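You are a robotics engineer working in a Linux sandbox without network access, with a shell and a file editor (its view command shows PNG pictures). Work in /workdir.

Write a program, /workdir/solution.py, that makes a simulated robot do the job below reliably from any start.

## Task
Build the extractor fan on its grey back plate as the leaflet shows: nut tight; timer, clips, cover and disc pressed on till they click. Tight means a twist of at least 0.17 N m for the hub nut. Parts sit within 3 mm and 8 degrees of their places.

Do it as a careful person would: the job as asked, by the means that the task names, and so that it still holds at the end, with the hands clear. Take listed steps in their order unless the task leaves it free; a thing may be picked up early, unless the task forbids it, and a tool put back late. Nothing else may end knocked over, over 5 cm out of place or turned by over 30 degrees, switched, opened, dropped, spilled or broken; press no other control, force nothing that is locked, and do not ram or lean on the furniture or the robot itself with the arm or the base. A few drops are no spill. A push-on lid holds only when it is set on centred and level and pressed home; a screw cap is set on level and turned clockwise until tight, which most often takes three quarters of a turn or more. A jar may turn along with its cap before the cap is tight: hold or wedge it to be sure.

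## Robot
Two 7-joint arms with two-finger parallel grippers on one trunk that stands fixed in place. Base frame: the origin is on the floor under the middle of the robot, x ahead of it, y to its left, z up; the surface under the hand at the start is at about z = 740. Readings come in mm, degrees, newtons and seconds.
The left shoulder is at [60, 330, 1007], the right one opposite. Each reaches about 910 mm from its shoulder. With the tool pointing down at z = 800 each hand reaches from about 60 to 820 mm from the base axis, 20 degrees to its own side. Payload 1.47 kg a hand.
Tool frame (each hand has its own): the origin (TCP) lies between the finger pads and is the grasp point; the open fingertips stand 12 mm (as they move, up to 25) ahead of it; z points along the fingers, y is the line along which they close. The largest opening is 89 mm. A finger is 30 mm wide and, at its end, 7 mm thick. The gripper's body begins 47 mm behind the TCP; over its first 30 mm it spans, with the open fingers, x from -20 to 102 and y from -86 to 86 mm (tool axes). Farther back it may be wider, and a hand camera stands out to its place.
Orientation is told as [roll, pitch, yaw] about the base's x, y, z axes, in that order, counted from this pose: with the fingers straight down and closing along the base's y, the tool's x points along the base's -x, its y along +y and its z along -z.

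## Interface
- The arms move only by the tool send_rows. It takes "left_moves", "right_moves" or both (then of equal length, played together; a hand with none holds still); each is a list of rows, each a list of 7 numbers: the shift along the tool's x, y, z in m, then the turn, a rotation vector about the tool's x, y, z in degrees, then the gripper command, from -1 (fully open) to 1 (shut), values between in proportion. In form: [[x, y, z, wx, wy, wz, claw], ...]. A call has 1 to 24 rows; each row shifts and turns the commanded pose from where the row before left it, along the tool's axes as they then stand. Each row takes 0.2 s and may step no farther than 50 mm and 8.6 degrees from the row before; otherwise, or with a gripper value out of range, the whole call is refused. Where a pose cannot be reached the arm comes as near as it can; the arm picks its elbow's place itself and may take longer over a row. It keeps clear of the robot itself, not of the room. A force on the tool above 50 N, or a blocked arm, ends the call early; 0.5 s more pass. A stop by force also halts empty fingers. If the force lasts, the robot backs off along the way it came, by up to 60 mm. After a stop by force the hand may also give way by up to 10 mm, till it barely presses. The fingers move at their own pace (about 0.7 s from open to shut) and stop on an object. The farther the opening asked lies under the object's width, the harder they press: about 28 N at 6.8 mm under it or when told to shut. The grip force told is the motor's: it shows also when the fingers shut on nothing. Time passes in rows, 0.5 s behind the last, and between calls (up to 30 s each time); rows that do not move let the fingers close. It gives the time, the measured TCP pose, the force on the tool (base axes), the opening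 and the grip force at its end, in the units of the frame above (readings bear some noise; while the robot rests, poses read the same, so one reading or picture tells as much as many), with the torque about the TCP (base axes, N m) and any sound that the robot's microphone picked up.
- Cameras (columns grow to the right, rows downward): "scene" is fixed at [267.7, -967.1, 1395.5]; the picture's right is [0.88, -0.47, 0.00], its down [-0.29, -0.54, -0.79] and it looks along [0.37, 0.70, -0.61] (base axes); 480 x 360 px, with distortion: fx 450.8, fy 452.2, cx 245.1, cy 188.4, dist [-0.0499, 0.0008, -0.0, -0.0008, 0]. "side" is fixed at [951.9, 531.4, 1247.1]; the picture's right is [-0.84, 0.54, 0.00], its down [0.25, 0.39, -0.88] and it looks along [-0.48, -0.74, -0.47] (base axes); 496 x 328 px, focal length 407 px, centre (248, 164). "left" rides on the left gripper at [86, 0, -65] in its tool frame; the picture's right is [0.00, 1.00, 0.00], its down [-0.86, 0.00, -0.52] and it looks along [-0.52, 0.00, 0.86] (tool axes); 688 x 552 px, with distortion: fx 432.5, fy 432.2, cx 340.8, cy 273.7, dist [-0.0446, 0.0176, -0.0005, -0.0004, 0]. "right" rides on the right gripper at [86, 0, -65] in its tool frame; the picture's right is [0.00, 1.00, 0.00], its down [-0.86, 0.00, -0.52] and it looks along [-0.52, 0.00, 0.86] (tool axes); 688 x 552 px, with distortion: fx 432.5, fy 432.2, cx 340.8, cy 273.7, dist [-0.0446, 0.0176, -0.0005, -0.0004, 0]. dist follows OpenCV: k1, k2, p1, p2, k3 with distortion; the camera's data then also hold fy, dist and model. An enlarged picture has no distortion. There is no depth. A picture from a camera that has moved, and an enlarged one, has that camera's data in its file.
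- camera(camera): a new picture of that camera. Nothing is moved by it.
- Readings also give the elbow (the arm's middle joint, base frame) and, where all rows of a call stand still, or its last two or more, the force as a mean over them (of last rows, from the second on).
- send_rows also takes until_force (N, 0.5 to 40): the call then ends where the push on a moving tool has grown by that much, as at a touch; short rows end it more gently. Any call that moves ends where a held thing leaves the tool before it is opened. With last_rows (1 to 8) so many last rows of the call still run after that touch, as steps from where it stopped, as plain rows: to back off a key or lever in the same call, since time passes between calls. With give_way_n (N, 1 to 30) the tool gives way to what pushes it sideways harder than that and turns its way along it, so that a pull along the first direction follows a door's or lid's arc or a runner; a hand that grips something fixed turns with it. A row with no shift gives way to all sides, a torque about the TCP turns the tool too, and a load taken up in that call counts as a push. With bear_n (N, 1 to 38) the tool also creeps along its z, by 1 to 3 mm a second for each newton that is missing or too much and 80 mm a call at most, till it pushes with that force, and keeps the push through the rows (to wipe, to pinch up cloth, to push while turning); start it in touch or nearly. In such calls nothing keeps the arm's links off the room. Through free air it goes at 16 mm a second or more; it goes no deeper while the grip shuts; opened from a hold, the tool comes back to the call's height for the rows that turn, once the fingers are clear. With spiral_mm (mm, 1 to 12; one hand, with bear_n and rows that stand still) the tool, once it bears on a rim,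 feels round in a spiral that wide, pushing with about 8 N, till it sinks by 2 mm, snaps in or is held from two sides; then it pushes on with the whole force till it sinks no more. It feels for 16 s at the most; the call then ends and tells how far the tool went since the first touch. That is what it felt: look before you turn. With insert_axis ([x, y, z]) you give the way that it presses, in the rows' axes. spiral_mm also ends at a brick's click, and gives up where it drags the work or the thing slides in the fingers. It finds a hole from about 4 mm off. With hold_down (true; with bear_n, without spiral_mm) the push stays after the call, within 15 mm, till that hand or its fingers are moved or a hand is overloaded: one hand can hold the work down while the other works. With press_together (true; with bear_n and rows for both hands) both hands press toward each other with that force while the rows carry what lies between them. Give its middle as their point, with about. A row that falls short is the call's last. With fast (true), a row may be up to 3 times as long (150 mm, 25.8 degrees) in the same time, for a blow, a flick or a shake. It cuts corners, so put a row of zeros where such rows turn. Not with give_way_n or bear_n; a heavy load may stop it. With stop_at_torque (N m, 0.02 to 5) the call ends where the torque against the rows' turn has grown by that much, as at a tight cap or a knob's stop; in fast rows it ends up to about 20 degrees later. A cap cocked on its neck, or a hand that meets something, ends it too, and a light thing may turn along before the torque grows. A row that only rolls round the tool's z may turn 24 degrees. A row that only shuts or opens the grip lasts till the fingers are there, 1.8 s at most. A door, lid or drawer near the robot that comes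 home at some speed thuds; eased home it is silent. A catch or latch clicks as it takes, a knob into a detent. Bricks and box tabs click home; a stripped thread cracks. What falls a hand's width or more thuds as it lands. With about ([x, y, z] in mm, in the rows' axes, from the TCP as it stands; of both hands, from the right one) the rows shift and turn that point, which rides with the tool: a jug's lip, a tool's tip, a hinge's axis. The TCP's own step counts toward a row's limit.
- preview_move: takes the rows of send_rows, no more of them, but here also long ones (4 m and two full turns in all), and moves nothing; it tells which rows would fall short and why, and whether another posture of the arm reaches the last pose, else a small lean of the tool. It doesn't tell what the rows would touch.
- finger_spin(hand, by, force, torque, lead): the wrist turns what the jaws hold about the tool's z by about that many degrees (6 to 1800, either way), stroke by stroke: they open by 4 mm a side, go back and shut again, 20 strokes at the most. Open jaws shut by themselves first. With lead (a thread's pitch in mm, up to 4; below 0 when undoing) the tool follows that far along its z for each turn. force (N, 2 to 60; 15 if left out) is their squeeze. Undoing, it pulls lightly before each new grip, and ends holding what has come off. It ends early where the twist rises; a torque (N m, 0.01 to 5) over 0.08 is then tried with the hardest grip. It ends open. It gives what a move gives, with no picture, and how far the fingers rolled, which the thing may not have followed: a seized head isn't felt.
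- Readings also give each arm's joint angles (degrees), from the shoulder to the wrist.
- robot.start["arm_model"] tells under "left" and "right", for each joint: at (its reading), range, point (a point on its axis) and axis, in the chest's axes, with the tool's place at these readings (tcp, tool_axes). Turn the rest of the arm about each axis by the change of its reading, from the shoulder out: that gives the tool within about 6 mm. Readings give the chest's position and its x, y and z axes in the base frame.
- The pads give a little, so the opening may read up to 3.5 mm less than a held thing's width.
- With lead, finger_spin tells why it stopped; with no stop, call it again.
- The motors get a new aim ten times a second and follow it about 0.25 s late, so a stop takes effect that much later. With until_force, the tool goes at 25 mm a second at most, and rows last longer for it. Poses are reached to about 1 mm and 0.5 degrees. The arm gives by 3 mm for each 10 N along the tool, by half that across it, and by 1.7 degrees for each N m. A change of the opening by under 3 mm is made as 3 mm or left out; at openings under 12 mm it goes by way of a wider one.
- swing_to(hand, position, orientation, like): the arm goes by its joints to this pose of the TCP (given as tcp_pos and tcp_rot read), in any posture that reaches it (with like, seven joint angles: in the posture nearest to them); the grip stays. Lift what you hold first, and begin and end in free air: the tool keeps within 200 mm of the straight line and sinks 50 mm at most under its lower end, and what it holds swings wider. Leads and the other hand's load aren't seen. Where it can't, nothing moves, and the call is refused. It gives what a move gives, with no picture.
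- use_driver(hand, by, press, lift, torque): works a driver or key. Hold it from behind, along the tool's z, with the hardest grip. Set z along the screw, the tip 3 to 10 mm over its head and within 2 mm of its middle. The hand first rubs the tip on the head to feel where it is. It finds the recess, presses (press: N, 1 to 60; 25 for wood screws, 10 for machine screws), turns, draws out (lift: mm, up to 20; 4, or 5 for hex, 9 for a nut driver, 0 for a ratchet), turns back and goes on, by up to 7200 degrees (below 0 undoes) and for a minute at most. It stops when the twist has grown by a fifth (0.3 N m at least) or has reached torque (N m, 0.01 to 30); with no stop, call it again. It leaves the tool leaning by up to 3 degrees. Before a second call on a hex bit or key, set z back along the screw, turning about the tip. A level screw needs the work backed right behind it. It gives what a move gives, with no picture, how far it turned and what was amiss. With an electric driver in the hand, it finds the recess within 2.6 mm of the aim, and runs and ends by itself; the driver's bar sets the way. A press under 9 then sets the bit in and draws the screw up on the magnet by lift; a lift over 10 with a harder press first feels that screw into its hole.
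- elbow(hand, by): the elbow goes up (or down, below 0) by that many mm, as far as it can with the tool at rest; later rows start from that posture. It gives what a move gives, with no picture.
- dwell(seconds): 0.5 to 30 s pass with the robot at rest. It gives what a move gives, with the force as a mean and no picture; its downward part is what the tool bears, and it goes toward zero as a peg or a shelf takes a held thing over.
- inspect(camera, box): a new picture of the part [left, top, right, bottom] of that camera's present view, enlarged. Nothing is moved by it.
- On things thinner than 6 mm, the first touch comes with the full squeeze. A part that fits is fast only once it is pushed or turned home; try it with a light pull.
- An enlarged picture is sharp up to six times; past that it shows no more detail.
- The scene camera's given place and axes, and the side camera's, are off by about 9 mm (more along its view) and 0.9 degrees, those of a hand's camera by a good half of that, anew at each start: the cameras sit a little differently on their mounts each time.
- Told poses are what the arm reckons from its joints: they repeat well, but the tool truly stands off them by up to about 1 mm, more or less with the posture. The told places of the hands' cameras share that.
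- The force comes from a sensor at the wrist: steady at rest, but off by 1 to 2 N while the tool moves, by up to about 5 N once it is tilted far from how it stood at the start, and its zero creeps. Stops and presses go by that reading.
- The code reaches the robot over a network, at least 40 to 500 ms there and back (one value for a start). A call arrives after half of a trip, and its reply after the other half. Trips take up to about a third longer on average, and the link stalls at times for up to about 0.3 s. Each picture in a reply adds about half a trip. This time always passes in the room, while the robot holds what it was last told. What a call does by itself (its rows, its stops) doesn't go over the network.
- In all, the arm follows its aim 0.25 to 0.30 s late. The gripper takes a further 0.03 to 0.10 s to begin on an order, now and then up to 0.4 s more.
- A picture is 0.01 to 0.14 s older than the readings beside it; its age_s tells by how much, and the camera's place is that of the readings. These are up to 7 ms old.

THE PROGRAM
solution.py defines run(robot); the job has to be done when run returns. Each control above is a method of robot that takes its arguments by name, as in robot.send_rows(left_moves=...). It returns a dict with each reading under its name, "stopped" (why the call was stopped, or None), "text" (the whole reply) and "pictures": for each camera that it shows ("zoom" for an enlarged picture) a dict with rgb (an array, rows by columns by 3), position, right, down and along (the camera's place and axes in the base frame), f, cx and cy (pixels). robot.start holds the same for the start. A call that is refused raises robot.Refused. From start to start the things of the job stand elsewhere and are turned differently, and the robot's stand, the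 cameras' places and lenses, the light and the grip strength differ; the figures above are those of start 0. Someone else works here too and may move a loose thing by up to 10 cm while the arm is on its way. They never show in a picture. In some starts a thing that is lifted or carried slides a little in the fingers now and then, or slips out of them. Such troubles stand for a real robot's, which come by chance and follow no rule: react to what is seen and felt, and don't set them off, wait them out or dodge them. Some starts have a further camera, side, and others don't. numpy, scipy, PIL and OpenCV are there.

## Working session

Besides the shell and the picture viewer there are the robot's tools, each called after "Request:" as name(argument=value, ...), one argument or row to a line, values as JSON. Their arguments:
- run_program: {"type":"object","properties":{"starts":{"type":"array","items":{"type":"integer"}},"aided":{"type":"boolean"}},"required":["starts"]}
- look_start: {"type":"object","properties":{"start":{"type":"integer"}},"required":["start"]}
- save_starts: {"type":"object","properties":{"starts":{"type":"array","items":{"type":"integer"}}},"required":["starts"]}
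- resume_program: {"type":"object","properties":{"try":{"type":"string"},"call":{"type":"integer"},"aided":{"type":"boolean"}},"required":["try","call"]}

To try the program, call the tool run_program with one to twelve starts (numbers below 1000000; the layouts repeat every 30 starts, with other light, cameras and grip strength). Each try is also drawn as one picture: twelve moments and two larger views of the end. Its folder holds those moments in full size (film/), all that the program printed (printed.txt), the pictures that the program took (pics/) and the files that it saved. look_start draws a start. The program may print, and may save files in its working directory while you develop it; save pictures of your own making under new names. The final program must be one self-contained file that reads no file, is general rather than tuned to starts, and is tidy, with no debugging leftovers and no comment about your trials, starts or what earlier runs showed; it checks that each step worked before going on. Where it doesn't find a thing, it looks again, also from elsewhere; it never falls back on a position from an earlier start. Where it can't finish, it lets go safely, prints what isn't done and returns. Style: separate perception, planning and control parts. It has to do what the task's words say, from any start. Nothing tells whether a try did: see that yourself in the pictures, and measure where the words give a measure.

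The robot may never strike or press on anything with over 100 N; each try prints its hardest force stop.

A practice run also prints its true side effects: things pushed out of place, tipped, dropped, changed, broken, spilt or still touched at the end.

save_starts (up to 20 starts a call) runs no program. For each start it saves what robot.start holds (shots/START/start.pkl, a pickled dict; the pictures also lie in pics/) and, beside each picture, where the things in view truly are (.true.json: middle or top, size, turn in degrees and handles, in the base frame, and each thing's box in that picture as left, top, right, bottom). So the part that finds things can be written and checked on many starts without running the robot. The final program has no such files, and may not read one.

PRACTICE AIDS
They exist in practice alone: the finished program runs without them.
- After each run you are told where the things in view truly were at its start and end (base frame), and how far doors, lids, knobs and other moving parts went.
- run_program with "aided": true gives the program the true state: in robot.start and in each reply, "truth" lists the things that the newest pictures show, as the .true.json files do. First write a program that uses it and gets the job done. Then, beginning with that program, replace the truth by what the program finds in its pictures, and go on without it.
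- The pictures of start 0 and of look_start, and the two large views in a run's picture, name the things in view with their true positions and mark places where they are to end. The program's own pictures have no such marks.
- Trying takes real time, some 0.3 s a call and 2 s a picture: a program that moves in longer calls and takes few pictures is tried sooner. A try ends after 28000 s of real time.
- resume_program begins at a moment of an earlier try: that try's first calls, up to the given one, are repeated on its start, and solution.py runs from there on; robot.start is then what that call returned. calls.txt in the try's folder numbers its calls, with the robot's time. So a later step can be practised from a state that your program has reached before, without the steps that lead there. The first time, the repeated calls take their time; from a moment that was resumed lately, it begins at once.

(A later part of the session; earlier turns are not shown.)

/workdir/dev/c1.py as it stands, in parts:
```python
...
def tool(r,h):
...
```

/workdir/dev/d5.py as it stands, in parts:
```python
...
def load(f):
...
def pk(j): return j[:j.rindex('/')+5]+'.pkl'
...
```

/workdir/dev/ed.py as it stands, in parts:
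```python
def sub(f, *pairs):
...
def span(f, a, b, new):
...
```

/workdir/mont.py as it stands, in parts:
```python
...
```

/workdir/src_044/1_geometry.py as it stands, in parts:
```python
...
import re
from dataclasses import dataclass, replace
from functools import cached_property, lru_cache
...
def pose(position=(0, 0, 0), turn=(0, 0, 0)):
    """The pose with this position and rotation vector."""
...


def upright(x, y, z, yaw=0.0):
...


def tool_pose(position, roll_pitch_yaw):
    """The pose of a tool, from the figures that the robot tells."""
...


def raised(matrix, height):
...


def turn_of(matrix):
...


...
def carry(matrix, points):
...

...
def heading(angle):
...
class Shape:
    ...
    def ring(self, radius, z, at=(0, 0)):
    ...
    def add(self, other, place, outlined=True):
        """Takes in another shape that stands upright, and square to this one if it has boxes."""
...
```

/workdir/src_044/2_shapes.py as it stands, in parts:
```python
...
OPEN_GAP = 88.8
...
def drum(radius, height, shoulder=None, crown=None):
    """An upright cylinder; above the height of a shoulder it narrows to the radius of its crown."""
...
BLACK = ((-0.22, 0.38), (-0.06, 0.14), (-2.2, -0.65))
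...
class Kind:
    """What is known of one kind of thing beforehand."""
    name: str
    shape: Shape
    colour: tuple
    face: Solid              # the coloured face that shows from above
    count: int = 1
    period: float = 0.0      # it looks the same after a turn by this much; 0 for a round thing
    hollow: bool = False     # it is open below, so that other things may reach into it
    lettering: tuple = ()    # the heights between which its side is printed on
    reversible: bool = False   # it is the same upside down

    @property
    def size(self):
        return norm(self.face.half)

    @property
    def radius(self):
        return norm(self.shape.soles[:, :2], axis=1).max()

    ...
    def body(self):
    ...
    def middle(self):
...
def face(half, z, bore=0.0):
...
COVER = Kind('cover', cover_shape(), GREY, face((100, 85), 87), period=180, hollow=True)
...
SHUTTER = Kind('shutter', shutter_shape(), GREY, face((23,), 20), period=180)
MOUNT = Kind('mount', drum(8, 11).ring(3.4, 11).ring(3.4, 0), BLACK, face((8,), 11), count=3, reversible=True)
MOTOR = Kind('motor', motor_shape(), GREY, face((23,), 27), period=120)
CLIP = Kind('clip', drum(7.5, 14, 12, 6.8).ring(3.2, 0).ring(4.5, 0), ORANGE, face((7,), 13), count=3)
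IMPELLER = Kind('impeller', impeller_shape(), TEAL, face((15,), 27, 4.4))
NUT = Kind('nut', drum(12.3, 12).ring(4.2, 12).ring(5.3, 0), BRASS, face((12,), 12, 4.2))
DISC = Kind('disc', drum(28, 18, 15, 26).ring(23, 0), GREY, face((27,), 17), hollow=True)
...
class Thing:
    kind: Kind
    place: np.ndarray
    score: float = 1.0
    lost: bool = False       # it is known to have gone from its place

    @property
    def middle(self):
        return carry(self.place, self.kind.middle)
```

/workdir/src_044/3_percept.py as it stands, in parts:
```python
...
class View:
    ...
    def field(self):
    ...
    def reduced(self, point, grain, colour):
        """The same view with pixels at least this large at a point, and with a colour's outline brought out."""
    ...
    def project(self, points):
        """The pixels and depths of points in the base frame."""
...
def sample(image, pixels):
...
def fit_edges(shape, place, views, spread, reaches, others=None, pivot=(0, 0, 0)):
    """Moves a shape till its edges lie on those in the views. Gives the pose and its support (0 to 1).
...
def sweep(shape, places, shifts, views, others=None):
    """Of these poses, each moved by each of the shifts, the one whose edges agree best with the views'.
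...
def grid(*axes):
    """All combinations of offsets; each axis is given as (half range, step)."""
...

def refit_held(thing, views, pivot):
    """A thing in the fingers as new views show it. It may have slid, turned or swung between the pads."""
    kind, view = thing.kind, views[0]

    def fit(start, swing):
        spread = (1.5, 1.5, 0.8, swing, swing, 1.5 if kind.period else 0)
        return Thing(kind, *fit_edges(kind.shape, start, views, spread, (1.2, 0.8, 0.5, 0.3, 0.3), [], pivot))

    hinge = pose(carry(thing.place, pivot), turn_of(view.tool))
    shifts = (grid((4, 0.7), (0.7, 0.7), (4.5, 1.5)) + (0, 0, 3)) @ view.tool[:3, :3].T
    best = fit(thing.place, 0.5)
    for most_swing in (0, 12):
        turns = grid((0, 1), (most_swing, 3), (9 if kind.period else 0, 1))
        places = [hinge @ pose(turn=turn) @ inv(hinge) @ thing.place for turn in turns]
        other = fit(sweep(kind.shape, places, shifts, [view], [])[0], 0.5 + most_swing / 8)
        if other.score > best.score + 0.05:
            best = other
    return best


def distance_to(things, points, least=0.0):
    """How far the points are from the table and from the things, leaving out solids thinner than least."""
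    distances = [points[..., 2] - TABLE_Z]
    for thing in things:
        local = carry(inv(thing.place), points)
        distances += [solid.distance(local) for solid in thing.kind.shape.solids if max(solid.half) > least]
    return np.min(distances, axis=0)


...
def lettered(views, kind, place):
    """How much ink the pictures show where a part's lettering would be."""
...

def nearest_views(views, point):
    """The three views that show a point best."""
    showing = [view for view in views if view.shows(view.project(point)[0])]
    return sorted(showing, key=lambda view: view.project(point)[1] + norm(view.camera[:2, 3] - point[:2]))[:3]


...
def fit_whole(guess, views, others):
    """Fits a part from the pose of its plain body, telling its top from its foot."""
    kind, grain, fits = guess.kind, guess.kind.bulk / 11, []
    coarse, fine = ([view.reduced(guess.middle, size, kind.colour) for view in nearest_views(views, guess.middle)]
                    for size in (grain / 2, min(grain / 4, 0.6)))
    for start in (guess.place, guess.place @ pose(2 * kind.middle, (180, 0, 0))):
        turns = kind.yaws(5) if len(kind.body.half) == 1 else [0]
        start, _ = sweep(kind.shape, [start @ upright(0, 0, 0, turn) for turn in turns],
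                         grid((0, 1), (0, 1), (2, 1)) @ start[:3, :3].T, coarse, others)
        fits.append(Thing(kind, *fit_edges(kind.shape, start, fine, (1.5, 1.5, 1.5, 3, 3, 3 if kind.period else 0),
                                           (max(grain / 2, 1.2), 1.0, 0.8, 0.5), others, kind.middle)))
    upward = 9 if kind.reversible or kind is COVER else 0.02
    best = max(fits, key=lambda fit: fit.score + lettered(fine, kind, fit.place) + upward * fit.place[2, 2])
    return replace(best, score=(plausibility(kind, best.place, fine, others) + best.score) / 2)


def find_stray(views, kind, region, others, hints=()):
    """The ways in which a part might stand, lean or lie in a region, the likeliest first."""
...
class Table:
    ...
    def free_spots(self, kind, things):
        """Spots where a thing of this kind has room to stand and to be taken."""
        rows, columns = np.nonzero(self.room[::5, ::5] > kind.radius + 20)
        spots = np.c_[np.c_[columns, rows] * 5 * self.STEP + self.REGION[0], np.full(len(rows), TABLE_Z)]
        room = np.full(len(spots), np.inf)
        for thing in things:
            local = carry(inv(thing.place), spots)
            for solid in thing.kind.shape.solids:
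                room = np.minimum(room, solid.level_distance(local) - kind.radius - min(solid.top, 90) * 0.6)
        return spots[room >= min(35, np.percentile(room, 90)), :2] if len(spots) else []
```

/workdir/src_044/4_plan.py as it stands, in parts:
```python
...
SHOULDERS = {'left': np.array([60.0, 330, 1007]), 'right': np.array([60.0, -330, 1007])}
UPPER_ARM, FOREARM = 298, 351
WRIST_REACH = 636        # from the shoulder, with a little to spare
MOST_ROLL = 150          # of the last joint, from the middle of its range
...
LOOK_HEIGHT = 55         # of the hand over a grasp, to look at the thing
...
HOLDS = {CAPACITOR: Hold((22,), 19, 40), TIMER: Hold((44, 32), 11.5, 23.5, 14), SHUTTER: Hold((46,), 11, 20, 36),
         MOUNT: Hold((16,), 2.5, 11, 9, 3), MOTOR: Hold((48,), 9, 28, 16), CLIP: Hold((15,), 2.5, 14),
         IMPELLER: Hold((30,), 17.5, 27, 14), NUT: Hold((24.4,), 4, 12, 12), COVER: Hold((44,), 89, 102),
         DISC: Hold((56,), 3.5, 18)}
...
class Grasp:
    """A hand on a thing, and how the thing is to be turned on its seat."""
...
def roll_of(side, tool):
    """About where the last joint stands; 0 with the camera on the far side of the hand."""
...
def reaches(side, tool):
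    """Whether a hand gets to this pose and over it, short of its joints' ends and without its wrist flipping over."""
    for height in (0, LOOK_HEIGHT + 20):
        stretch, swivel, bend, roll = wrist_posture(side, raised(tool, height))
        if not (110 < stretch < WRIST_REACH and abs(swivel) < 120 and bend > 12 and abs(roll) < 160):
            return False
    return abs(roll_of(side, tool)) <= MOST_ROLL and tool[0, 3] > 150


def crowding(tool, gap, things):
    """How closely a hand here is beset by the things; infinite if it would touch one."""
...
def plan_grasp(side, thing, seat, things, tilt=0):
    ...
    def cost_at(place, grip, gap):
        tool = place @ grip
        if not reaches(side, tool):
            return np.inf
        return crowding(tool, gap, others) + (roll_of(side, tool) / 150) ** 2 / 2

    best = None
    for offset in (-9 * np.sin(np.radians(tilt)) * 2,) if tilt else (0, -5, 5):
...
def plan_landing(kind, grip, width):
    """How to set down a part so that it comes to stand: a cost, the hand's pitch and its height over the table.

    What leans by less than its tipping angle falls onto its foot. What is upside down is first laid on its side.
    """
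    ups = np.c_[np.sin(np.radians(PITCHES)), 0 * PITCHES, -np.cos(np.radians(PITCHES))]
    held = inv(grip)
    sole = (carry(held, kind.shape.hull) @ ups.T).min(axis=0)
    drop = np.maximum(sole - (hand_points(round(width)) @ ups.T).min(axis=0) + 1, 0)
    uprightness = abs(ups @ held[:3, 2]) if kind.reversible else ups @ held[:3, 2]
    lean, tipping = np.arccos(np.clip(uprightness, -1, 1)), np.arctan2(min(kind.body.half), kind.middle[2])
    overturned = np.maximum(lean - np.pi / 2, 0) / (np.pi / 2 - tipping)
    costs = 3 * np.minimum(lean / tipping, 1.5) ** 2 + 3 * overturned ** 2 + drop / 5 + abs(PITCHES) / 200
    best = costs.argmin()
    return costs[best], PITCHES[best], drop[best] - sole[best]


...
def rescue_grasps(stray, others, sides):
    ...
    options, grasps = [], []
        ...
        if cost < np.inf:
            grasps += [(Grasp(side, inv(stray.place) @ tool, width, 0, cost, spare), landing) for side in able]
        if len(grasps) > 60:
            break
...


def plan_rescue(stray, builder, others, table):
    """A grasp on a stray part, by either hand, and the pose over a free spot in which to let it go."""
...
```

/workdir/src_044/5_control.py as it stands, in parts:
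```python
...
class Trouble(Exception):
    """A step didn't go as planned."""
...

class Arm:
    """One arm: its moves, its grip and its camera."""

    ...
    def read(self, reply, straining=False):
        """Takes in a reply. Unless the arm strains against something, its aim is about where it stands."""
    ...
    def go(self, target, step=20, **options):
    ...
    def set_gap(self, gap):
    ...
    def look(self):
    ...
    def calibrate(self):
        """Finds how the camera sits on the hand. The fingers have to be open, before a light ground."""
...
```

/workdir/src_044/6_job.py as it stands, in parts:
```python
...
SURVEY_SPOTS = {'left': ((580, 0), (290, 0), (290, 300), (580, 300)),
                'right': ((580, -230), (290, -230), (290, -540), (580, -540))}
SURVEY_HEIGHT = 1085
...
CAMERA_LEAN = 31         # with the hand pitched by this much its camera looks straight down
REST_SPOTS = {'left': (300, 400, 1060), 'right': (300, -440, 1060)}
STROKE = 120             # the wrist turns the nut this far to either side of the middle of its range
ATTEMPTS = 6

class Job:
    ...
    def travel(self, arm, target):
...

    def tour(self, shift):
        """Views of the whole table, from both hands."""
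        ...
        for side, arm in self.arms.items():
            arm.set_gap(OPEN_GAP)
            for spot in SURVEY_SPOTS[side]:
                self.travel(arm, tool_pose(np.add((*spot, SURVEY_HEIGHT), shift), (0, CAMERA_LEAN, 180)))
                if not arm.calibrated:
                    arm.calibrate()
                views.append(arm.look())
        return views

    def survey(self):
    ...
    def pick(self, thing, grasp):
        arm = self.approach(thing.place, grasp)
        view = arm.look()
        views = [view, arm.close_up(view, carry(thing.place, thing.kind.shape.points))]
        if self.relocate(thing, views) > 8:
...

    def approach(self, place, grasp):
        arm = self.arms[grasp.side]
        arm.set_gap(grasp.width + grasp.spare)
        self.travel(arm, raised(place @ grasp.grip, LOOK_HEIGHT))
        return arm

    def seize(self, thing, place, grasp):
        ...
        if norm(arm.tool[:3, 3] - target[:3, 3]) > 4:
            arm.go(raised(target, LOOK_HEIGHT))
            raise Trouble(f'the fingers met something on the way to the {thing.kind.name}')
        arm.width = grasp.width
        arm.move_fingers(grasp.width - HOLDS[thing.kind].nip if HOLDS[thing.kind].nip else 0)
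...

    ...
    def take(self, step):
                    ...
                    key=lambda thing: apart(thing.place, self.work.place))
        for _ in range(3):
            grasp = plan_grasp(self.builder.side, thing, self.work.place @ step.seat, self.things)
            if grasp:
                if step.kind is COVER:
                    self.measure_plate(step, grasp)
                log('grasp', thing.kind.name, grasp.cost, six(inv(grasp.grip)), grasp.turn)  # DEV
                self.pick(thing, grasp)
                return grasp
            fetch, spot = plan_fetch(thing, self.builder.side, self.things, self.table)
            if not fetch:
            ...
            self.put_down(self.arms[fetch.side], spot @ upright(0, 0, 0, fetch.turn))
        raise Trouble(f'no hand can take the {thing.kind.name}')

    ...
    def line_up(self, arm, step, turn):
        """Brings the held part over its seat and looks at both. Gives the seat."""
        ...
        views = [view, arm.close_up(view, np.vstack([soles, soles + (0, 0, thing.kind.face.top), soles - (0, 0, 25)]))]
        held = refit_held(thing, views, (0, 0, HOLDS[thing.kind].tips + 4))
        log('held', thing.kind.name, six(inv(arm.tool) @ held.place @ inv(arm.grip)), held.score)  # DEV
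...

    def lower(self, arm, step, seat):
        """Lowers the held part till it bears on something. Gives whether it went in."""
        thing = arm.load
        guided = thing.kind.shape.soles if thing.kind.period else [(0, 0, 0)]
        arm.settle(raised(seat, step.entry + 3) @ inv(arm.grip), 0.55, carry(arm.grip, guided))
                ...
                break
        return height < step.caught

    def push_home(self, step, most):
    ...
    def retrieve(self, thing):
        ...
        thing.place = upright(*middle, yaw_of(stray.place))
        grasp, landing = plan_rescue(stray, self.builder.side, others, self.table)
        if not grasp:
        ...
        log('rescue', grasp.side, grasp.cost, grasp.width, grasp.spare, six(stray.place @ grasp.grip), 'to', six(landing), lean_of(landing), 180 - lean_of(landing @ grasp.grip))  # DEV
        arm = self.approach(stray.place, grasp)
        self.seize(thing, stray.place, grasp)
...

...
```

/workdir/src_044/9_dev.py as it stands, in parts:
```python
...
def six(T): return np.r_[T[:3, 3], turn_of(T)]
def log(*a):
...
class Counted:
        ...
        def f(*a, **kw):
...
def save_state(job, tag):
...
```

View /workdir/pics/m.png

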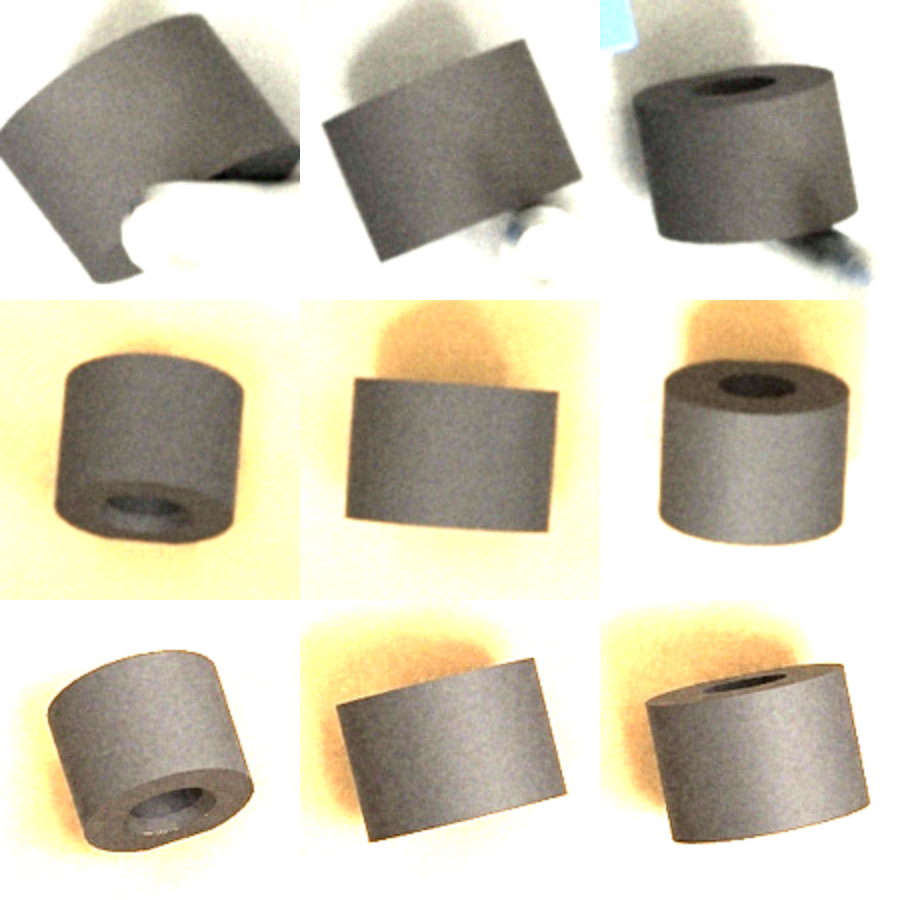

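```bash
cd /workdir; cat > /tmp/e.py <<'E'
import sys; sys.path.insert(0,'dev')
from ed import *
sub('2_shapes.py',
("drum(8, 11).ring(3.4, 11).ring(3.4, 0), BLACK, face((8,), 11), count=3, reversible=True)","drum(7.95, 11).ring(3.4, 11).ring(4.4, 0), BLACK, face((8,), 11), count=3)"),
("    reversible: bool = False   # it is the same upside down\n",""))
sub('3_percept.py',("upward = 9 if kind.reversible or kind is COVER else 0.02","upward = 9 if kind is COVER else 0.02"))
sub('4_plan.py',("""    uprightness = abs(ups @ held[:3, 2]) if kind.reversible else ups @ held[:3, 2]
    lean, tipping = np.arccos(np.clip(uprightness, -1, 1)),""","""    lean, tipping = np.arccos(np.clip(ups @ held[:3, 2], -1, 1)),"""))
E
python3 /tmp/e.py; ./build.sh; cd dev; cat > d22.py <<'E'
from d15 import *
from multiprocessing import Pool
def mouth(views,kind,place,rr):
    tot=0; ways=heading(np.arange(0,360,6)).T
    for view in views:
        eye=carry(inv(place),view.camera[:3,3])
        for r,z,s in ((rr[0],0,-1),(rr[1],kind.body.top if kind is not CLIP else 14,1)):
            if r and s*(eye[2]-z)>0.12*norm(eye):
                a,b=(sample(view.tints,view.project(carry(place,np.c_[(r+d)*ways,np.full(60,z)]))[0][:,None])[:,0,2] for d in (-.45,.45))
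                tot+=abs(a-b).mean()
    return tot
def one(f):
    V,T,O=load(f); g=T[0]; kind=g.kind
    F=find_stray(V,kind,g.middle[:2]+np.array([[-.3],[.3]])*kind.bulk,O,[g])
    if not F or F[0].score<.5: return None
    g=F[0]; grain=kind.bulk/11; fine=[v.reduced(g.middle,min(grain/4,.6),kind.colour) for v in nearest_views(V,g.middle)]; out=[]
    for start in (g.place,g.place@pose(2*kind.middle,(180,0,0))):
        p,s=fit_edges(kind.shape,start,fine,(1.5,1.5,1.5,3,3,0),(1.2,1,.8,.5),O,kind.middle)
        out.append('z%s s%.2f m%.2f'%(p[:3,2].round(1),s,mouth(V,kind,p,{MOUNT:(4.4,3.4),CLIP:(4.5,0),NUT:(5.3,4.2)}[kind])))
    return '%s %s %.2f  %s'%(f[8:11]+f[17:-4],kind.name,g.score,' | '.join(out))
if __name__=='__main__':
    fs=[pk(j) for k in ('mount','clip','nut') for j in sorted(glob.glob(f'../runs/04*/k*_closer_{k}.jpg')) if not ('040_start2' in j and int(j.split('/k')[1][:3])>45)]
    with Pool(2) as p: print('\n'.join(l for l in p.map(one,fs) if l))
E
time python3 d22.py
```

```text
0402/k032 mount 0.70  z[ 0. -0.  1.] s0.60 m2.10 | z[-0.  0. -1.] s0.61 m0.99
0402/k034 mount 0.72  z[ 0. -0.  1.] s0.63 m2.48 | z[-0.  0. -1.] s0.61 m0.94
0402/k043 mount 0.76  z[-0. -0.  1.] s0.63 m3.71 | z[ 0.  0. -1.] s0.52 m0.22
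0412/k030 mount 0.77  z[ 0.9 -0.4 -0. ] s0.74 m0.23 | z[-0.9  0.4  0. ] s0.71 m0.09
0412/k032 mount 0.70  z[-0.  0.  1.] s0.58 m2.40 | z[ 0. -0. -1.] s0.58 m0.99
0412/k038 mount 0.69  z[ 0.4 -0.2  0.9] s0.73 m2.09 | z[-0.4  0.2 -0.9] s0.75 m1.11
0412/k040 mount 0.69  z[ 0.4 -0.2  0.9] s0.75 m2.06 | z[-0.4  0.2 -0.9] s0.78 m1.09
0412/k042 mount 0.82  z[-0. -0.  1.] s0.82 m2.47 | z[ 0.  0. -1.] s0.83 m1.03
0417/k029 mount 0.81  z[-0.  0.  1.] s0.77 m4.07 | z[ 0. -0. -1.] s0.59 m0.04
04520/k029 mount 0.81  z[0. 0. 1.] s0.80 m1.58 | z[-0.  0. -1.] s0.62 m0.29
04520/k031 mount 0.85  z[0. 0. 1.] s0.81 m3.87 | z[-0. -0. -1.] s0.62 m0.05
04521/k022 mount 0.71  z[0.8 0.6 0. ] s0.69 m0.63 | z[-0.8 -0.6  0. ] s0.67 m0.19
04521/k024 mount 0.75  z[0.8 0.6 0. ] s0.73 m0.50 | z[-0.8 -0.6 -0. ] s0.70 m0.18
04521/k026 mount 0.78  z[0.9 0.4 0. ] s0.74 m0.52 | z[-0.9 -0.4 -0. ] s0.67 m0.15
04521/k028 mount 0.82  z[0. 0. 1.] s0.83 m3.95 | z[-0. -0. -1.] s0.65 m0.05
04521/k034 mount 0.77  z[0.2 0.4 0.9] s0.77 m2.55 | z[-0.2 -0.4 -0.9] s0.62 m0.07
04521/k036 mount 0.67  z[0.2 0.3 0.9] s0.59 m1.81 | z[-0.2 -0.3 -0.9] s0.49 m0.32
04521/k038 mount 0.77  z[ 0. -0.  1.] s0.70 m3.33 | z[-0.  0. -1.] s0.55 m0.08
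04521/k052 mount 0.66  z[-0.  0.  1.] s0.57 m2.02 | z[ 0. -0. -1.] s0.56 m1.18
04521/k058 mount 0.68  z[0.2 0.4 0.9] s0.68 m2.32 | z[-0.2 -0.4 -0.9] s0.63 m0.88
04521/k060 mount 0.71  z[0.2 0.4 0.9] s0.71 m2.10 | z[-0.2 -0.4 -0.9] s0.70 m0.79
04521/k062 mount 0.72  z[-0.  0.  1.] s0.63 m2.23 | z[ 0. -0. -1.] s0.60 m0.85
0417/k045 clip 0.74  z[-0. -0.  1.] s0.70 m0.00 | z[ 0.  0. -1.] s0.50 m0.04
0417/k053 clip 0.67  z[-0.  0.  1.] s0.60 m0.00 | z[ 0. -0. -1.] s0.50 m0.04
0417/k055 clip 0.74  z[-0.  0.  1.] s0.71 m0.00 | z[ 0.  0. -1.] s0.47 m0.04
0417/k063 clip 0.64  z[ 0. -0. -1.] s0.65 m0.60 | z[0. 0. 1.] s0.57 m0.00
0417/k065 clip 0.55  z[-0.4  0.9 -0. ] s0.55 m0.13 | z[ 0.4 -0.9 -0.1] s0.41 m0.07
04214/k062 nut 0.67  z[ 0. -0.  1.] s0.61 m3.92 | z[-0.  0. -1.] s0.45 m0.02
04214/k065 nut 0.65  z[ 0. -0.  1.] s0.59 m3.82 | z[-0.  0. -1.] s0.44 m0.03
04215/k066 nut 0.58  z[-0.1  1.   0. ] s0.63 m0.46 | z[ 0.1 -1.  -0. ] s0.59 m0.35
real	0m48.357s
user	1m24.088s
sys	0m0.810s
```

```bash
cd /workdir/dev; python3 - <<'E'
s=open('d22.py').read()
a=s.index('def mouth'); b=s.index('def one')
s=s[:a]+'''def mouth(views,kind,place,rr):
    out=[]; ways=heading(np.arange(0,360,6)).T
    for view in views:
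        eye=carry(inv(place),view.camera[:3,3])
        if -eye[2]>0.12*norm(eye):
            a,b,c=(sample(view.tints,view.project(carry(place,np.c_[(rr[0]+d)*ways,np.full(60,0)]))[0][:,None])[:,0,2] for d in (-.45,.45,1.35))
            out.append((round(float(-eye[2]/norm(eye)),1),round(float(abs(a-b).mean()),2),round(float(abs(c-b).mean()),2)))
    return str(out).replace(' ','')
'''+s[b:].replace("m%.2f'","m%s'")
open('d22.py','w').write(s)
E
python3 d22.py
```

```text
0402/k032 mount 0.70  z[ 0. -0.  1.] s0.60 m[] | z[-0.  0. -1.] s0.61 m[(0.9,0.3,0.02),(1.0,0.28,0.03),(0.9,0.41,0.06)]
0402/k034 mount 0.72  z[ 0. -0.  1.] s0.63 m[] | z[-0.  0. -1.] s0.61 m[(0.9,0.3,0.03),(1.0,0.31,0.02),(0.9,0.33,0.15)]
0402/k043 mount 0.76  z[-0. -0.  1.] s0.63 m[] | z[ 0.  0. -1.] s0.52 m[(0.9,0.18,0.02),(1.0,0.02,0.02),(0.9,0.02,0.02)]
0412/k030 mount 0.77  z[ 0.9 -0.4 -0. ] s0.74 m[(0.4,0.23,0.04)] | z[-0.9  0.4  0. ] s0.71 m[]
0412/k032 mount 0.70  z[-0.  0.  1.] s0.58 m[] | z[ 0. -0. -1.] s0.58 m[(0.9,0.3,0.03),(1.0,0.29,0.1),(0.9,0.39,0.02)]
0412/k038 mount 0.69  z[ 0.4 -0.2  0.9] s0.73 m[] | z[-0.4  0.2 -0.9] s0.75 m[(0.9,0.27,0.03),(0.9,0.23,0.03),(0.8,0.61,0.04)]
0412/k040 mount 0.69  z[ 0.4 -0.2  0.9] s0.75 m[] | z[-0.4  0.2 -0.9] s0.78 m[(0.9,0.28,0.03),(0.9,0.21,0.03),(0.8,0.6,0.03)]
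0412/k042 mount 0.82  z[-0. -0.  1.] s0.82 m[] | z[ 0.  0. -1.] s0.83 m[(0.9,0.3,0.03),(1.0,0.32,0.04),(0.9,0.41,0.02)]
0417/k029 mount 0.81  z[-0.  0.  1.] s0.77 m[] | z[ 0. -0. -1.] s0.59 m[(0.9,0.01,0.01),(1.0,0.01,0.01),(0.9,0.02,0.01)]
04520/k029 mount 0.81  z[0. 0. 1.] s0.80 m[] | z[-0.  0. -1.] s0.62 m[(0.9,0.12,0.08),(1.0,0.06,0.04),(0.9,0.1,0.06)]
04520/k031 mount 0.85  z[0. 0. 1.] s0.81 m[] | z[-0. -0. -1.] s0.62 m[(0.9,0.01,0.02),(1.0,0.02,0.01),(1.0,0.02,0.02)]
04521/k022 mount 0.71  z[0.8 0.6 0. ] s0.69 m[(0.2,0.34,0.4)] | z[-0.8 -0.6  0. ] s0.67 m[(0.2,0.11,0.04)]
04521/k024 mount 0.75  z[0.8 0.6 0. ] s0.73 m[(0.3,0.17,0.06)] | z[-0.8 -0.6 -0. ] s0.70 m[(0.2,0.09,0.04)]
04521/k026 mount 0.78  z[0.9 0.4 0. ] s0.74 m[(0.3,0.14,0.06)] | z[-0.9 -0.4 -0. ] s0.67 m[(0.3,0.08,0.03)]
04521/k028 mount 0.82  z[0. 0. 1.] s0.83 m[] | z[-0. -0. -1.] s0.65 m[(0.9,0.02,0.02),(1.0,0.02,0.02),(0.9,0.01,0.01)]
04521/k034 mount 0.77  z[0.2 0.4 0.9] s0.77 m[] | z[-0.2 -0.4 -0.9] s0.62 m[(0.7,0.02,0.02),(0.9,0.02,0.02),(1.0,0.03,0.03)]
04521/k036 mount 0.67  z[0.2 0.3 0.9] s0.59 m[] | z[-0.2 -0.3 -0.9] s0.49 m[(0.7,0.02,0.03),(0.9,0.02,0.02),(1.0,0.27,0.03)]
04521/k038 mount 0.77  z[ 0. -0.  1.] s0.70 m[] | z[-0.  0. -1.] s0.55 m[(0.9,0.02,0.02),(1.0,0.02,0.02),(0.9,0.04,0.02)]
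04521/k052 mount 0.66  z[-0.  0.  1.] s0.57 m[] | z[ 0. -0. -1.] s0.56 m[(0.9,0.37,0.12),(1.0,0.34,0.02),(0.9,0.47,0.02)]
04521/k058 mount 0.68  z[0.2 0.4 0.9] s0.68 m[] | z[-0.2 -0.4 -0.9] s0.63 m[(0.7,0.33,0.03),(0.9,0.3,0.04),(1.0,0.25,0.03)]
04521/k060 mount 0.71  z[0.2 0.4 0.9] s0.71 m[] | z[-0.2 -0.4 -0.9] s0.70 m[(0.7,0.3,0.04),(0.9,0.25,0.03),(1.0,0.23,0.02)]
04521/k062 mount 0.72  z[-0.  0.  1.] s0.63 m[] | z[ 0. -0. -1.] s0.60 m[(0.9,0.27,0.06),(1.0,0.29,0.03),(0.9,0.28,0.03)]
0417/k045 clip 0.74  z[-0. -0.  1.] s0.70 m[] | z[ 0.  0. -1.] s0.50 m[(0.9,0.01,0.04),(1.0,0.01,0.01),(0.9,0.01,0.02)]
0417/k053 clip 0.67  z[-0.  0.  1.] s0.60 m[] | z[ 0. -0. -1.] s0.50 m[(0.9,0.02,0.02),(1.0,0.01,0.01),(0.9,0.01,0.1)]
0417/k055 clip 0.74  z[-0.  0.  1.] s0.71 m[] | z[ 0.  0. -1.] s0.47 m[(0.9,0.02,0.03),(1.0,0.01,0.01),(0.9,0.01,0.02)]
0417/k063 clip 0.64  z[ 0. -0. -1.] s0.65 m[(0.9,0.2,0.01),(1.0,0.22,0.02),(0.9,0.18,0.0)] | z[0. 0. 1.] s0.57 m[]
0417/k065 clip 0.55  z[-0.4  0.9 -0. ] s0.55 m[(0.3,0.13,0.03)] | z[ 0.4 -0.9 -0.1] s0.41 m[(0.5,0.07,0.05)]
04214/k062 nut 0.67  z[ 0. -0.  1.] s0.61 m[] | z[-0.  0. -1.] s0.45 m[(0.9,0.0,0.0),(1.0,0.01,0.0),(0.9,0.01,0.01)]
04214/k065 nut 0.65  z[ 0. -0.  1.] s0.59 m[] | z[-0.  0. -1.] s0.44 m[(0.9,0.0,0.01),(1.0,0.01,0.0),(0.9,0.01,0.01)]
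04215/k066 nut 0.58  z[-0.1  1.   0. ] s0.63 m[(0.4,0.35,0.06)] | z[ 0.1 -1.  -0. ] s0.59 m[(0.4,0.17,0.2)]
```

```bash
cd /workdir; cat > /tmp/e.py <<'E'
import sys; sys.path.insert(0,'dev')
from ed import *
sub('1_geometry.py',
("from dataclasses import dataclass, replace","from contextlib import contextmanager, suppress\nfrom dataclasses import dataclass, field, replace"))
sub('2_shapes.py',
("    lettering: tuple = ()    # the heights between which its side is printed on\n",
 "    lettering: tuple = ()    # the heights between which its side is printed on\n    mouth: float = 0.0       # the radius to which its bore is countersunk at the foot\n"),
("face((8,), 11), count=3)","face((8,), 11), count=3, mouth=4.4)"),
("face((7,), 13), count=3)","face((7,), 13), count=3, mouth=4.5)"),
("face((12,), 12, 4.2))","face((12,), 12, 4.2), mouth=5.3)"),
("    lost: bool = False       # it is known to have gone from its place\n",
 "    lost: bool = False       # it is known to have gone from its place\n    failures: list = field(default_factory=list)   # the hands and tool poses that had no luck with it\n"))
span('3_percept.py','def refit_held(','def distance_to(','''def refit_held(thing, views):
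    """A thing in the fingers as new views show it. It may have slid down and turned between the pads.

    One camera hardly tells a slide from a shift along the pads, so only a plain slide is taken for one.
    """
    kind = thing.kind
    turns = range(-14, 15) if kind.period else [0]
    slides = grid((0, 1), (0.7, 0.7), (5, 0.25)) @ views[0].tool[:3, :3].T - (0, 0, 4)
    place, _ = sweep(kind.shape, [thing.place @ upright(0, 0, 0, turn) for turn in turns], slides, views[:1], [])
    if thing.place[2, 3] - place[2, 3] < 1.3:
        place[2, 3] = thing.place[2, 3]
    spread = (1.5, 1.5, 0.1 * (kind.size > 60), 0.5, 0.5, 1.5 if kind.period else 0)
    return Thing(kind, *fit_edges(kind.shape, place, views, spread, (1.2, 0.8, 0.5, 0.3, 0.3), [], kind.middle))


''')
sub('3_percept.py',
('def nearest_views(','''def countersunk(views, kind, place):
    """How plainly the pictures show the mouth of a part's bore where its foot would be; below 0 if it is missing."""
    steps, ways = [], np.c_[heading(np.arange(0, 360, 6)).T, np.zeros(60)]
    for view in views if kind.mouth else ():
        eye = carry(inv(place), view.camera[:3, 3])
        if eye[2] < -0.12 * norm(eye):
            rings = carry(place, np.multiply.outer((kind.mouth - 0.45, kind.mouth + 0.45), ways))
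            within, without = sample(view.tints, view.project(rings)[0])[..., 2]
            steps.append(abs(within - without).mean() - 0.12)
    return 1.5 * np.median(steps) if steps else 0.0


def nearest_views('''),
("    best = max(fits, key=lambda fit: fit.score + lettered(fine, kind, fit.place) + upward * fit.place[2, 2])",
 "    best = max(fits, key=lambda fit: (fit.score + upward * fit.place[2, 2] + lettered(fine, kind, fit.place)\n                                      + countersunk(nearest_views(views, guess.middle), kind, fit.place)))"),
('''        """Spots where a thing of this kind has room to stand and to be taken."""
        rows, columns = np.nonzero(self.room[::5, ::5] > kind.radius + 20)''',
'''        """Spots where a thing of this kind has room to stand and to be taken, well away from the table's edge."""
        rows, columns = np.nonzero(self.room[::5, ::5] > max(kind.radius + 20, 75))'''))
sub('4_plan.py',
("UPPER_ARM, FOREARM","REST_SPOTS = {'left': (300, 400, 1060), 'right': (300, -440, 1060)}\nUPPER_ARM, FOREARM"),
("""    return abs(roll_of(side, tool)) <= MOST_ROLL and tool[0, 3] > 150
""","""    other_hand = REST_SPOTS['left' if side == 'right' else 'right']
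    return abs(roll_of(side, tool)) <= MOST_ROLL and tool[0, 3] > 150 and norm(tool[:2, 3] - other_hand[:2]) > 190


def repeating(thing, side, tool):
    \"\"\"How much a hand in this pose would repeat what has failed with a thing; 1 for each very same try.\"\"\"
    changes = [inv(earlier) @ tool for hand, earlier in thing.failures if hand == side]
    return sum(np.exp(-(norm(change[:3, 3]) / 15) ** 2 - (norm(turn_of(change)) / 40) ** 2) for change in changes)
"""),
("""        tool = place @ grip
        if not reaches(side, tool):
            return np.inf
        return crowding(tool, gap, others) + (roll_of(side, tool) / 150) ** 2 / 2
""","""        tool = place @ grip
        again = repeating(thing, side, tool)
        if not reaches(side, tool) or place is thing.place and again > 0.3:
            return np.inf
        return crowding(tool, gap, others) + (roll_of(side, tool) / 150) ** 2 / 2 + again
"""),
("""            grasps += [(Grasp(side, inv(stray.place) @ tool, width, 0, cost, spare), landing) for side in able]
""","""            grasps += [(Grasp(side, inv(stray.place) @ tool, width, 0, cost + 3 * repeating(stray, side, tool), spare),
                        landing) for side in able]
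"""))
sub('5_control.py',
('''class Arm:
''','''@contextmanager
def trying(thing, side, tool):
    """Notes the hand and its pose with a thing if there is trouble, so that another way is tried next."""
    try:
        yield
    except Trouble:
        thing.failures.append((side, tool))
        raise


class Arm:
'''))
sub('6_job.py',
("REST_SPOTS = {'left': (300, 400, 1060), 'right': (300, -440, 1060)}\n",""),
("ATTEMPTS = 6","ATTEMPTS = 8"),
("""        arm.set_gap(OPEN_GAP)
        self.travel(arm, tool_pose((max(position[0], 280), position[1], height), (0, CAMERA_LEAN, bearing + 180)))
        view = arm.look()
""","""        view = self.look_from(arm, (max(position[0], 280), position[1], height), bearing)
"""),
("""            arm.set_gap(OPEN_GAP)
            for spot in SURVEY_SPOTS[side]:
                self.travel(arm, tool_pose(np.add((*spot, SURVEY_HEIGHT), shift), (0, CAMERA_LEAN, 180)))
                if not arm.calibrated:
                    arm.calibrate()
                views.append(arm.look())
        return views
""","""            views += [self.look_from(arm, np.add((*spot, SURVEY_HEIGHT), shift), 0) for spot in SURVEY_SPOTS[side]]
        return views
"""),
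('''    def tour(self, shift):''','''    def look_from(self, arm, position, bearing):
        """A view straight down, with the hand as near to a position as it gets."""
        arm.set_gap(OPEN_GAP)
        with suppress(Trouble):
            self.travel(arm, tool_pose(position, (0, CAMERA_LEAN, bearing + 180)))
        if not arm.calibrated:
            arm.calibrate()
        return arm.look()

    def tour(self, shift):'''),
("""        arm = self.approach(thing.place, grasp)
        view = arm.look()
""","""        arm = self.approach(thing, thing.place, grasp)
        view = arm.look()
"""),
("""    def approach(self, place, grasp):
        arm = self.arms[grasp.side]
        arm.set_gap(grasp.width + grasp.spare)
        self.travel(arm, raised(place @ grasp.grip, LOOK_HEIGHT))
        return arm
""","""    def approach(self, thing, place, grasp):
        arm = self.arms[grasp.side]
        arm.set_gap(grasp.width + grasp.spare)
        with trying(thing, arm.side, place @ grasp.grip):
            self.travel(arm, raised(place @ grasp.grip, LOOK_HEIGHT))
        return arm
"""),
("""            arm.go(raised(target, LOOK_HEIGHT))
            raise Trouble(f'the fingers met""","""            arm.go(raised(target, LOOK_HEIGHT))
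            thing.failures.append((arm.side, target))
            raise Trouble(f'the fingers met"""),
("""        raise Trouble(f'no hand can take""","""        thing.failures.clear()
        raise Trouble(f'no hand can take"""),
("refit_held(thing, views, (0, 0, HOLDS[thing.kind].tips + 4))","refit_held(thing, views)"),
("""        for _ in range(3):
            seat = self.line_up(arm, step, grasp.turn)
            save_state(self, 'over' + step.kind.name)  # DEV
            arm.clicked = False
            if self.lower(arm, step, seat):
                break
        else:
            raise Trouble(f'the {thing.kind.name} does not go into its place')
""","""        with trying(thing, arm.side, self.work.place @ step.seat @ upright(0, 0, 0, grasp.turn) @ grasp.grip):
            seat = self.line_up(arm, step, grasp.turn)
            save_state(self, 'over' + step.kind.name)  # DEV
            self.lower(arm, step, seat)
"""),
('''        """Lowers the held part till it bears on something. Gives whether it went in."""
        thing = arm.load
''','''        """Lowers the held part onto its pin or into its rim, till it bears on something."""
        thing, arm.clicked = arm.load, False
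'''),
("""        return height < step.caught
""","""        if height > step.caught:
            raise Trouble(f'the {thing.kind.name} does not go into its place')
"""),
("""        grasp, landing = plan_rescue(stray,""","""        grasp, landing = plan_rescue(replace(stray, failures=thing.failures),"""),
("arm = self.approach(stray.place, grasp)","arm = self.approach(thing, stray.place, grasp)"))
E
python3 /tmp/e.py; ./build.sh; cd dev; cat > d23.py <<'E'
from d15 import *
import re
from collections import defaultdict
from multiprocessing import Pool
def one(a):
    f,n=a; V,T,O=load(f); t=T[0]; tool=V[0].tool
    D=pose(n[:3],n[3:6]); prior=tool@inv(D)@inv(tool)@t.place
    h=refit_held(Thing(t.kind,prior),V)
    return t.kind.name,f[8:-4],n,np.r_[six(inv(tool)@h.place@inv(prior)@tool),h.score]
if __name__=='__main__':
    J=[]
    for f in sorted(glob.glob('../runs/0*/log.txt')):
        if int(f[8:11])<26 or f[8:11] in('029','030','031'): continue
        L=open(f).read().split('\n')
        for i,l in enumerate(L):
            if l.startswith('held '):
                J.append((f[:-7]+'k%03d.pkl'%int(L[i+1].split()[1]),[float(x) for x in re.findall(r'-?\d+\.?\d*',l)]))
    with Pool(2) as p: R=p.map(one,J)
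    D=defaultdict(list)
    for k,*r in R: D[k].append(r)
    for kind,v in D.items():
        A=np.array([x[2] for x in v]); m=np.median(A,0); print(kind,len(v),'median',m.round(2),'mad',(1.48*np.median(abs(A-m),0)).round(2))
        for f,n,a in v:
            d=a-m
            if abs(d[:3]).max()>1. or abs(d[3:6]).max()>2 or a[6]<n[6]-.1 or abs(n[2])>2: print('    ',f,n,a.round(2))
E
time python3 d23.py
```

```text
capacitor 25 median [-0.27  0.02  0.    0.12 -0.8  -0.    0.79] mad [0.14 0.05 0.   0.11 0.14 0.   0.03]
     042_start14/k003 [-0.12, 0.02, 2.59, 0.05, -0.88, -0.0, 0.8] [-0.03  0.03  2.51  0.07 -0.89  0.    0.8 ]
timer 26 median [-0.51 -0.01  0.    0.01  0.1   0.1   0.72] mad [0.45 0.07 0.   0.19 0.25 0.24 0.03]
     026_start10/k008 [-0.32, 0.15, 0.01, 0.21, -0.25, 0.02, 0.86] [-0.31  0.15 -0.    0.13 -0.27 -0.07  0.75]
     026_start10/k010 [0.08, 0.07, 2.14, 0.2, -0.16, -0.16, 0.83] [-0.05  0.06  2.25  0.26 -0.22 -0.08  0.72]
     026_start2/k009 [-0.09, -0.08, -0.18, -0.03, 0.06, 0.22, 0.82] [-0.34 -0.14  0.   -0.16  0.06  0.32  0.71]
     026_start4/k008 [-0.74, -0.07, 0.15, -0.2, 0.54, 0.41, 0.81] [-0.62 -0.06  0.01 -0.17  0.62  0.45  0.7 ]
     026_start8/k010 [-0.03, -0.05, -0.06, -0.1, 0.44, 0.22, 0.85] [-0.1  -0.05 -0.   -0.11  0.41  0.21  0.72]
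     028_start5/k008 [-0.8, 0.15, -0.4, 0.26, 0.7, 0.37, 0.81] [-1.22  0.1  -0.    0.25  0.5   0.24  0.69]
     028_start7/k008 [-0.08, -0.12, -0.11, 0.12, 0.27, 0.13, 0.82] [-0.21 -0.12 -0.    0.16  0.24  0.11  0.71]
     028_start9/k008 [0.15, 0.08, -1.01, -0.08, 0.41, -0.11, 0.85] [-0.95  0.02  0.   -0.25 -0.21 -0.9   0.72]
     036_start13/k010 [0.11, 0.06, 2.97, 0.09, -0.74, 0.04, 0.81] [ 0.31  0.04  2.75 -0.01 -0.65 -0.05  0.78]
shutter 23 median [-0.27  0.02 -0.    0.03 -0.05  0.27  0.7 ] mad [0.56 0.05 0.   0.09 0.14 0.28 0.04]
     045_start20/k014 [0.06, 0.01, -0.44, 0.11, -0.17, 4.51, 0.7] [-0.31  0.07  0.    0.14 -0.51  5.66  0.7 ]
     045_start20/k021 [-0.25, 0.03, -1.49, -0.01, -0.04, 9.5, 0.7] [-1.54  0.16  0.    0.28 -1.12  8.96  0.64]
mount 87 median [-0.18 -0.01 -0.   -0.    0.04 -0.    0.68] mad [0.35 0.27 0.   0.08 0.07 0.   0.07]
     028_start13/k019 [-3.03, -0.08, 2.51, -0.07, -0.04, 0.0, 0.75] [-0.58 -0.25  0.   -0.04  0.11  0.    0.66]
     028_start5/k020 [-0.98, -0.14, -0.45, -0.01, 0.02, -0.0, 0.51] [ 0.61 -0.27  9.    0.04  0.1  -0.    0.46]
     028_start5/k034 [-2.63, -0.19, 0.94, -0.01, -0.18, -0.0, 0.45] [ 0.08 -0.2   9.    0.07  0.06  0.    0.44]
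     032_start7/k004 [0.42, -0.13, 0.69, 0.11, -0.03, -0.0, 0.64] [ 1.1  -0.19  0.    0.17 -0.05 -0.    0.64]
     032_start7/k010 [0.23, -0.12, 0.66, -0.05, 0.06, 0.0, 0.7] [ 0.92 -0.19 -0.   -0.01 -0.03  0.    0.68]
     032_start7/k028 [-0.71, -0.01, 2.08, 0.02, -0.02, 0.0, 0.7] [-0.12  0.03  1.5   0.1  -0.08  0.    0.7 ]
     041_start2/k034 [-0.67, 0.16, 2.55, 0.72, -4.14, 0.03, 0.64] [-0.2   0.34 -0.    0.18 -0.04  0.    0.57]
     045_start21/k018 [-3.33, 0.0, 2.78, -0.01, -0.07, -0.0, 0.72] [-0.5  -0.23  0.    0.07  0.12 -0.    0.64]
     045_start21/k030 [-3.29, 0.05, 2.82, -0.01, -0.12, 0.0, 0.74] [-0.43 -0.19 -0.    0.1   0.08  0.    0.62]
motor 19 median [-0.06 -0.02 -0.01  0.12  0.06  0.05  0.76] mad [0.21 0.05 0.02 0.08 0.18 0.08 0.04]
     028_start5/k051 [-1.0, -0.25, 7.16, 0.29, -0.01, -4.12, 0.26] [-0.04 -0.1   5.78  0.75 -0.31 -3.94  0.26]
     036_start13/k036 [-0.28, 0.29, 0.31, 0.15, 0.29, 3.61, 0.76] [-0.03  0.31 -0.02  0.19  0.24  3.62  0.73]
clip 67 median [-0.09  0.04  0.    0.06  0.11  0.    0.66] mad [0.19 0.04 0.01 0.06 0.27 0.   0.08]
     028_start5/k063 [1.04, 0.09, -1.13, -0.04, 0.74, -0.0, 0.73] [-0.11  0.07 -0.02  0.07  0.22  0.    0.62]
     028_start5/k070 [1.71, -0.01, 0.43, -0.02, -0.18, -0.0, 0.55] [-0.06 -0.12  2.01 -0.08 -0.12 -0.    0.52]
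     028_start5/k098 [-0.25, -0.04, 0.95, -0.02, -0.1, 0.0, 0.57] [ 0.95  0.07  0.02  0.06 -0.14  0.    0.49]
     028_start9/k045 [1.14, -0.04, -1.25, -0.02, 0.48, -0.0, 0.76] [-0.38  0.05  0.02  0.01 -0.27  0.    0.63]
     036_start13/k041 [0.62, 0.01, -1.19, -0.09, 0.69, -0.0, 0.74] [-0.52 -0.02 -0.   -0.06  0.12 -0.    0.61]
     036_start5/k045 [0.91, 0.12, -1.09, 0.0, 0.72, -0.0, 0.77] [-0.19  0.06 -0.02  0.07  0.26 -0.    0.66]
     036_start5/k050 [0.69, 0.13, -1.04, 0.02, 0.56, 0.0, 0.81] [-0.34  0.09  0.03  0.14  0.26  0.    0.69]
     042_start14/k043 [0.78, 0.0, -1.13, 0.05, 0.52, -0.0, 0.75] [-0.24  0.04  0.    0.06  0.   -0.    0.64]
     045_start16/k041 [1.04, 0.09, -1.11, 0.01, 0.36, 0.0, 0.79] [-0.11  0.02 -0.    0.15  0.18  0.    0.68]
     045_start16/k046 [1.43, 0.07, -1.31, -0.07, 0.41, 0.0, 0.77] [ 0.02 -0.    0.01  0.04 -0.12 -0.    0.63]
     045_start17/k042 [1.12, 0.02, -1.17, -0.03, 0.62, 0.0, 0.74] [-0.05  0.03  0.    0.09  0.    0.    0.62]
     045_start17/k047 [0.44, 0.06, -1.23, 0.07, 0.46, 0.0, 0.79] [-0.77  0.06  0.01  0.07  0.1   0.    0.66]
     045_start17/k052 [1.37, -0.02, -1.97, -0.02, 1.22, -0.01, 0.8] [-0.55  0.08  0.02  0.16 -0.22  0.    0.65]
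     045_start21/k085 [0.79, 0.01, -1.33, 0.01, 0.45, -0.0, 0.71] [-0.63  0.04  0.02  0.01 -0.21  0.    0.59]
     045_start22/k050 [0.74, 0.11, -1.11, 0.15, 0.48, 0.0, 0.78] [-0.45  0.06 -0.01 -0.03  0.05  0.    0.67]
impeller 16 median [-0.01 -0.    0.    0.04 -0.   -0.    0.89] mad [0.2  0.05 0.   0.09 0.13 0.   0.01]
nut 15 median [-0.27 -0.01  0.    0.02  0.02  0.    0.79] mad [0.26 0.04 0.   0.09 0.16 0.   0.02]
cover 18 median [-0.13 -0.02 -0.08  0.06  0.03  0.07  0.72] mad [0.27 0.13 0.15 0.11 0.12 0.18 0.04]
     026_start10/k071 [0.75, -0.51, 2.29, 0.02, 0.06, -0.27, 0.5] [ 0.57 -0.57  2.57 -0.13 -0.19  3.56  0.66]
     026_start10/k072 [-0.01, 0.04, -0.02, 0.13, 0.02, 0.06, 0.5] [ 0.09 -0.01 -0.08 -0.02 -0.1   3.82  0.75]
     026_start10/k073 [0.04, 0.06, -0.04, 0.15, -0.18, 0.02, 0.5] [ 0.17  0.   -0.12 -0.01 -0.31  3.79  0.75]
     026_start10/k076 [-0.47, -0.28, 2.16, 0.1, 0.01, 1.65, 0.73] [-0.41 -0.29  2.07  0.05  0.01  1.64  0.75]
     036_start13/k068 [-0.07, -0.28, 7.68, -0.13, 0.24, -1.08, 0.67] [-0.08 -0.28  7.71 -0.13  0.23 -1.08  0.67]
disc 15 median [0.05 0.02 0.   0.13 0.06 0.   0.82] mad [0.34 0.04 0.   0.05 0.12 0.   0.04]
real	0m9.954s
user	0m17.592s
sys	0m1.460s
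```

```bash
cd /workdir; grep -h "^held timer" runs/04*/log.txt | sed 's/  */ /g' | head -12; python3 mont.py 2 0.6 runs/028_start5/k020_held* runs/028_start5/k034_held* runs/028_start5/k051_held* runs/028_start5/k070_held*
```

```text
held timer [-1.05 -0.04 0.5 0.13 -0.38 0.27] 0.83
held timer [ 0.01 -0.05 0.17 0.07 0.06 -0.12] 0.71
held timer [ 0.23 -0.08 -0.54 -0.11 0.07 0.12] 0.69
held timer [-0.08 -0.01 -0.07 0.25 0.14 -0. ] 0.71
held timer [ 0.18 0.14 -0.84 0.38 0.05 -0.38] 0.7
held timer [ 0.05 0.01 0.07 0.29 -0.05 0.42] 0.68
held timer [-0.73 -0.06 0.01 -0.04 0.13 0.02] 0.78
held timer [-0.78 0.03 0.26 0.06 0.18 0.21] 0.78
held timer [-0.63 0.07 0.35 0.01 0.07 -0.23] 0.73
held timer [-0.79 -0.11 -0.12 -0.27 0.05 0.32] 0.74
held timer [-0.94 0.01 -0.05 -0.07 0.16 0.37] 0.82
held timer [-0.08 0.01 0.03 0. -0.02 0.27] 0.82
```

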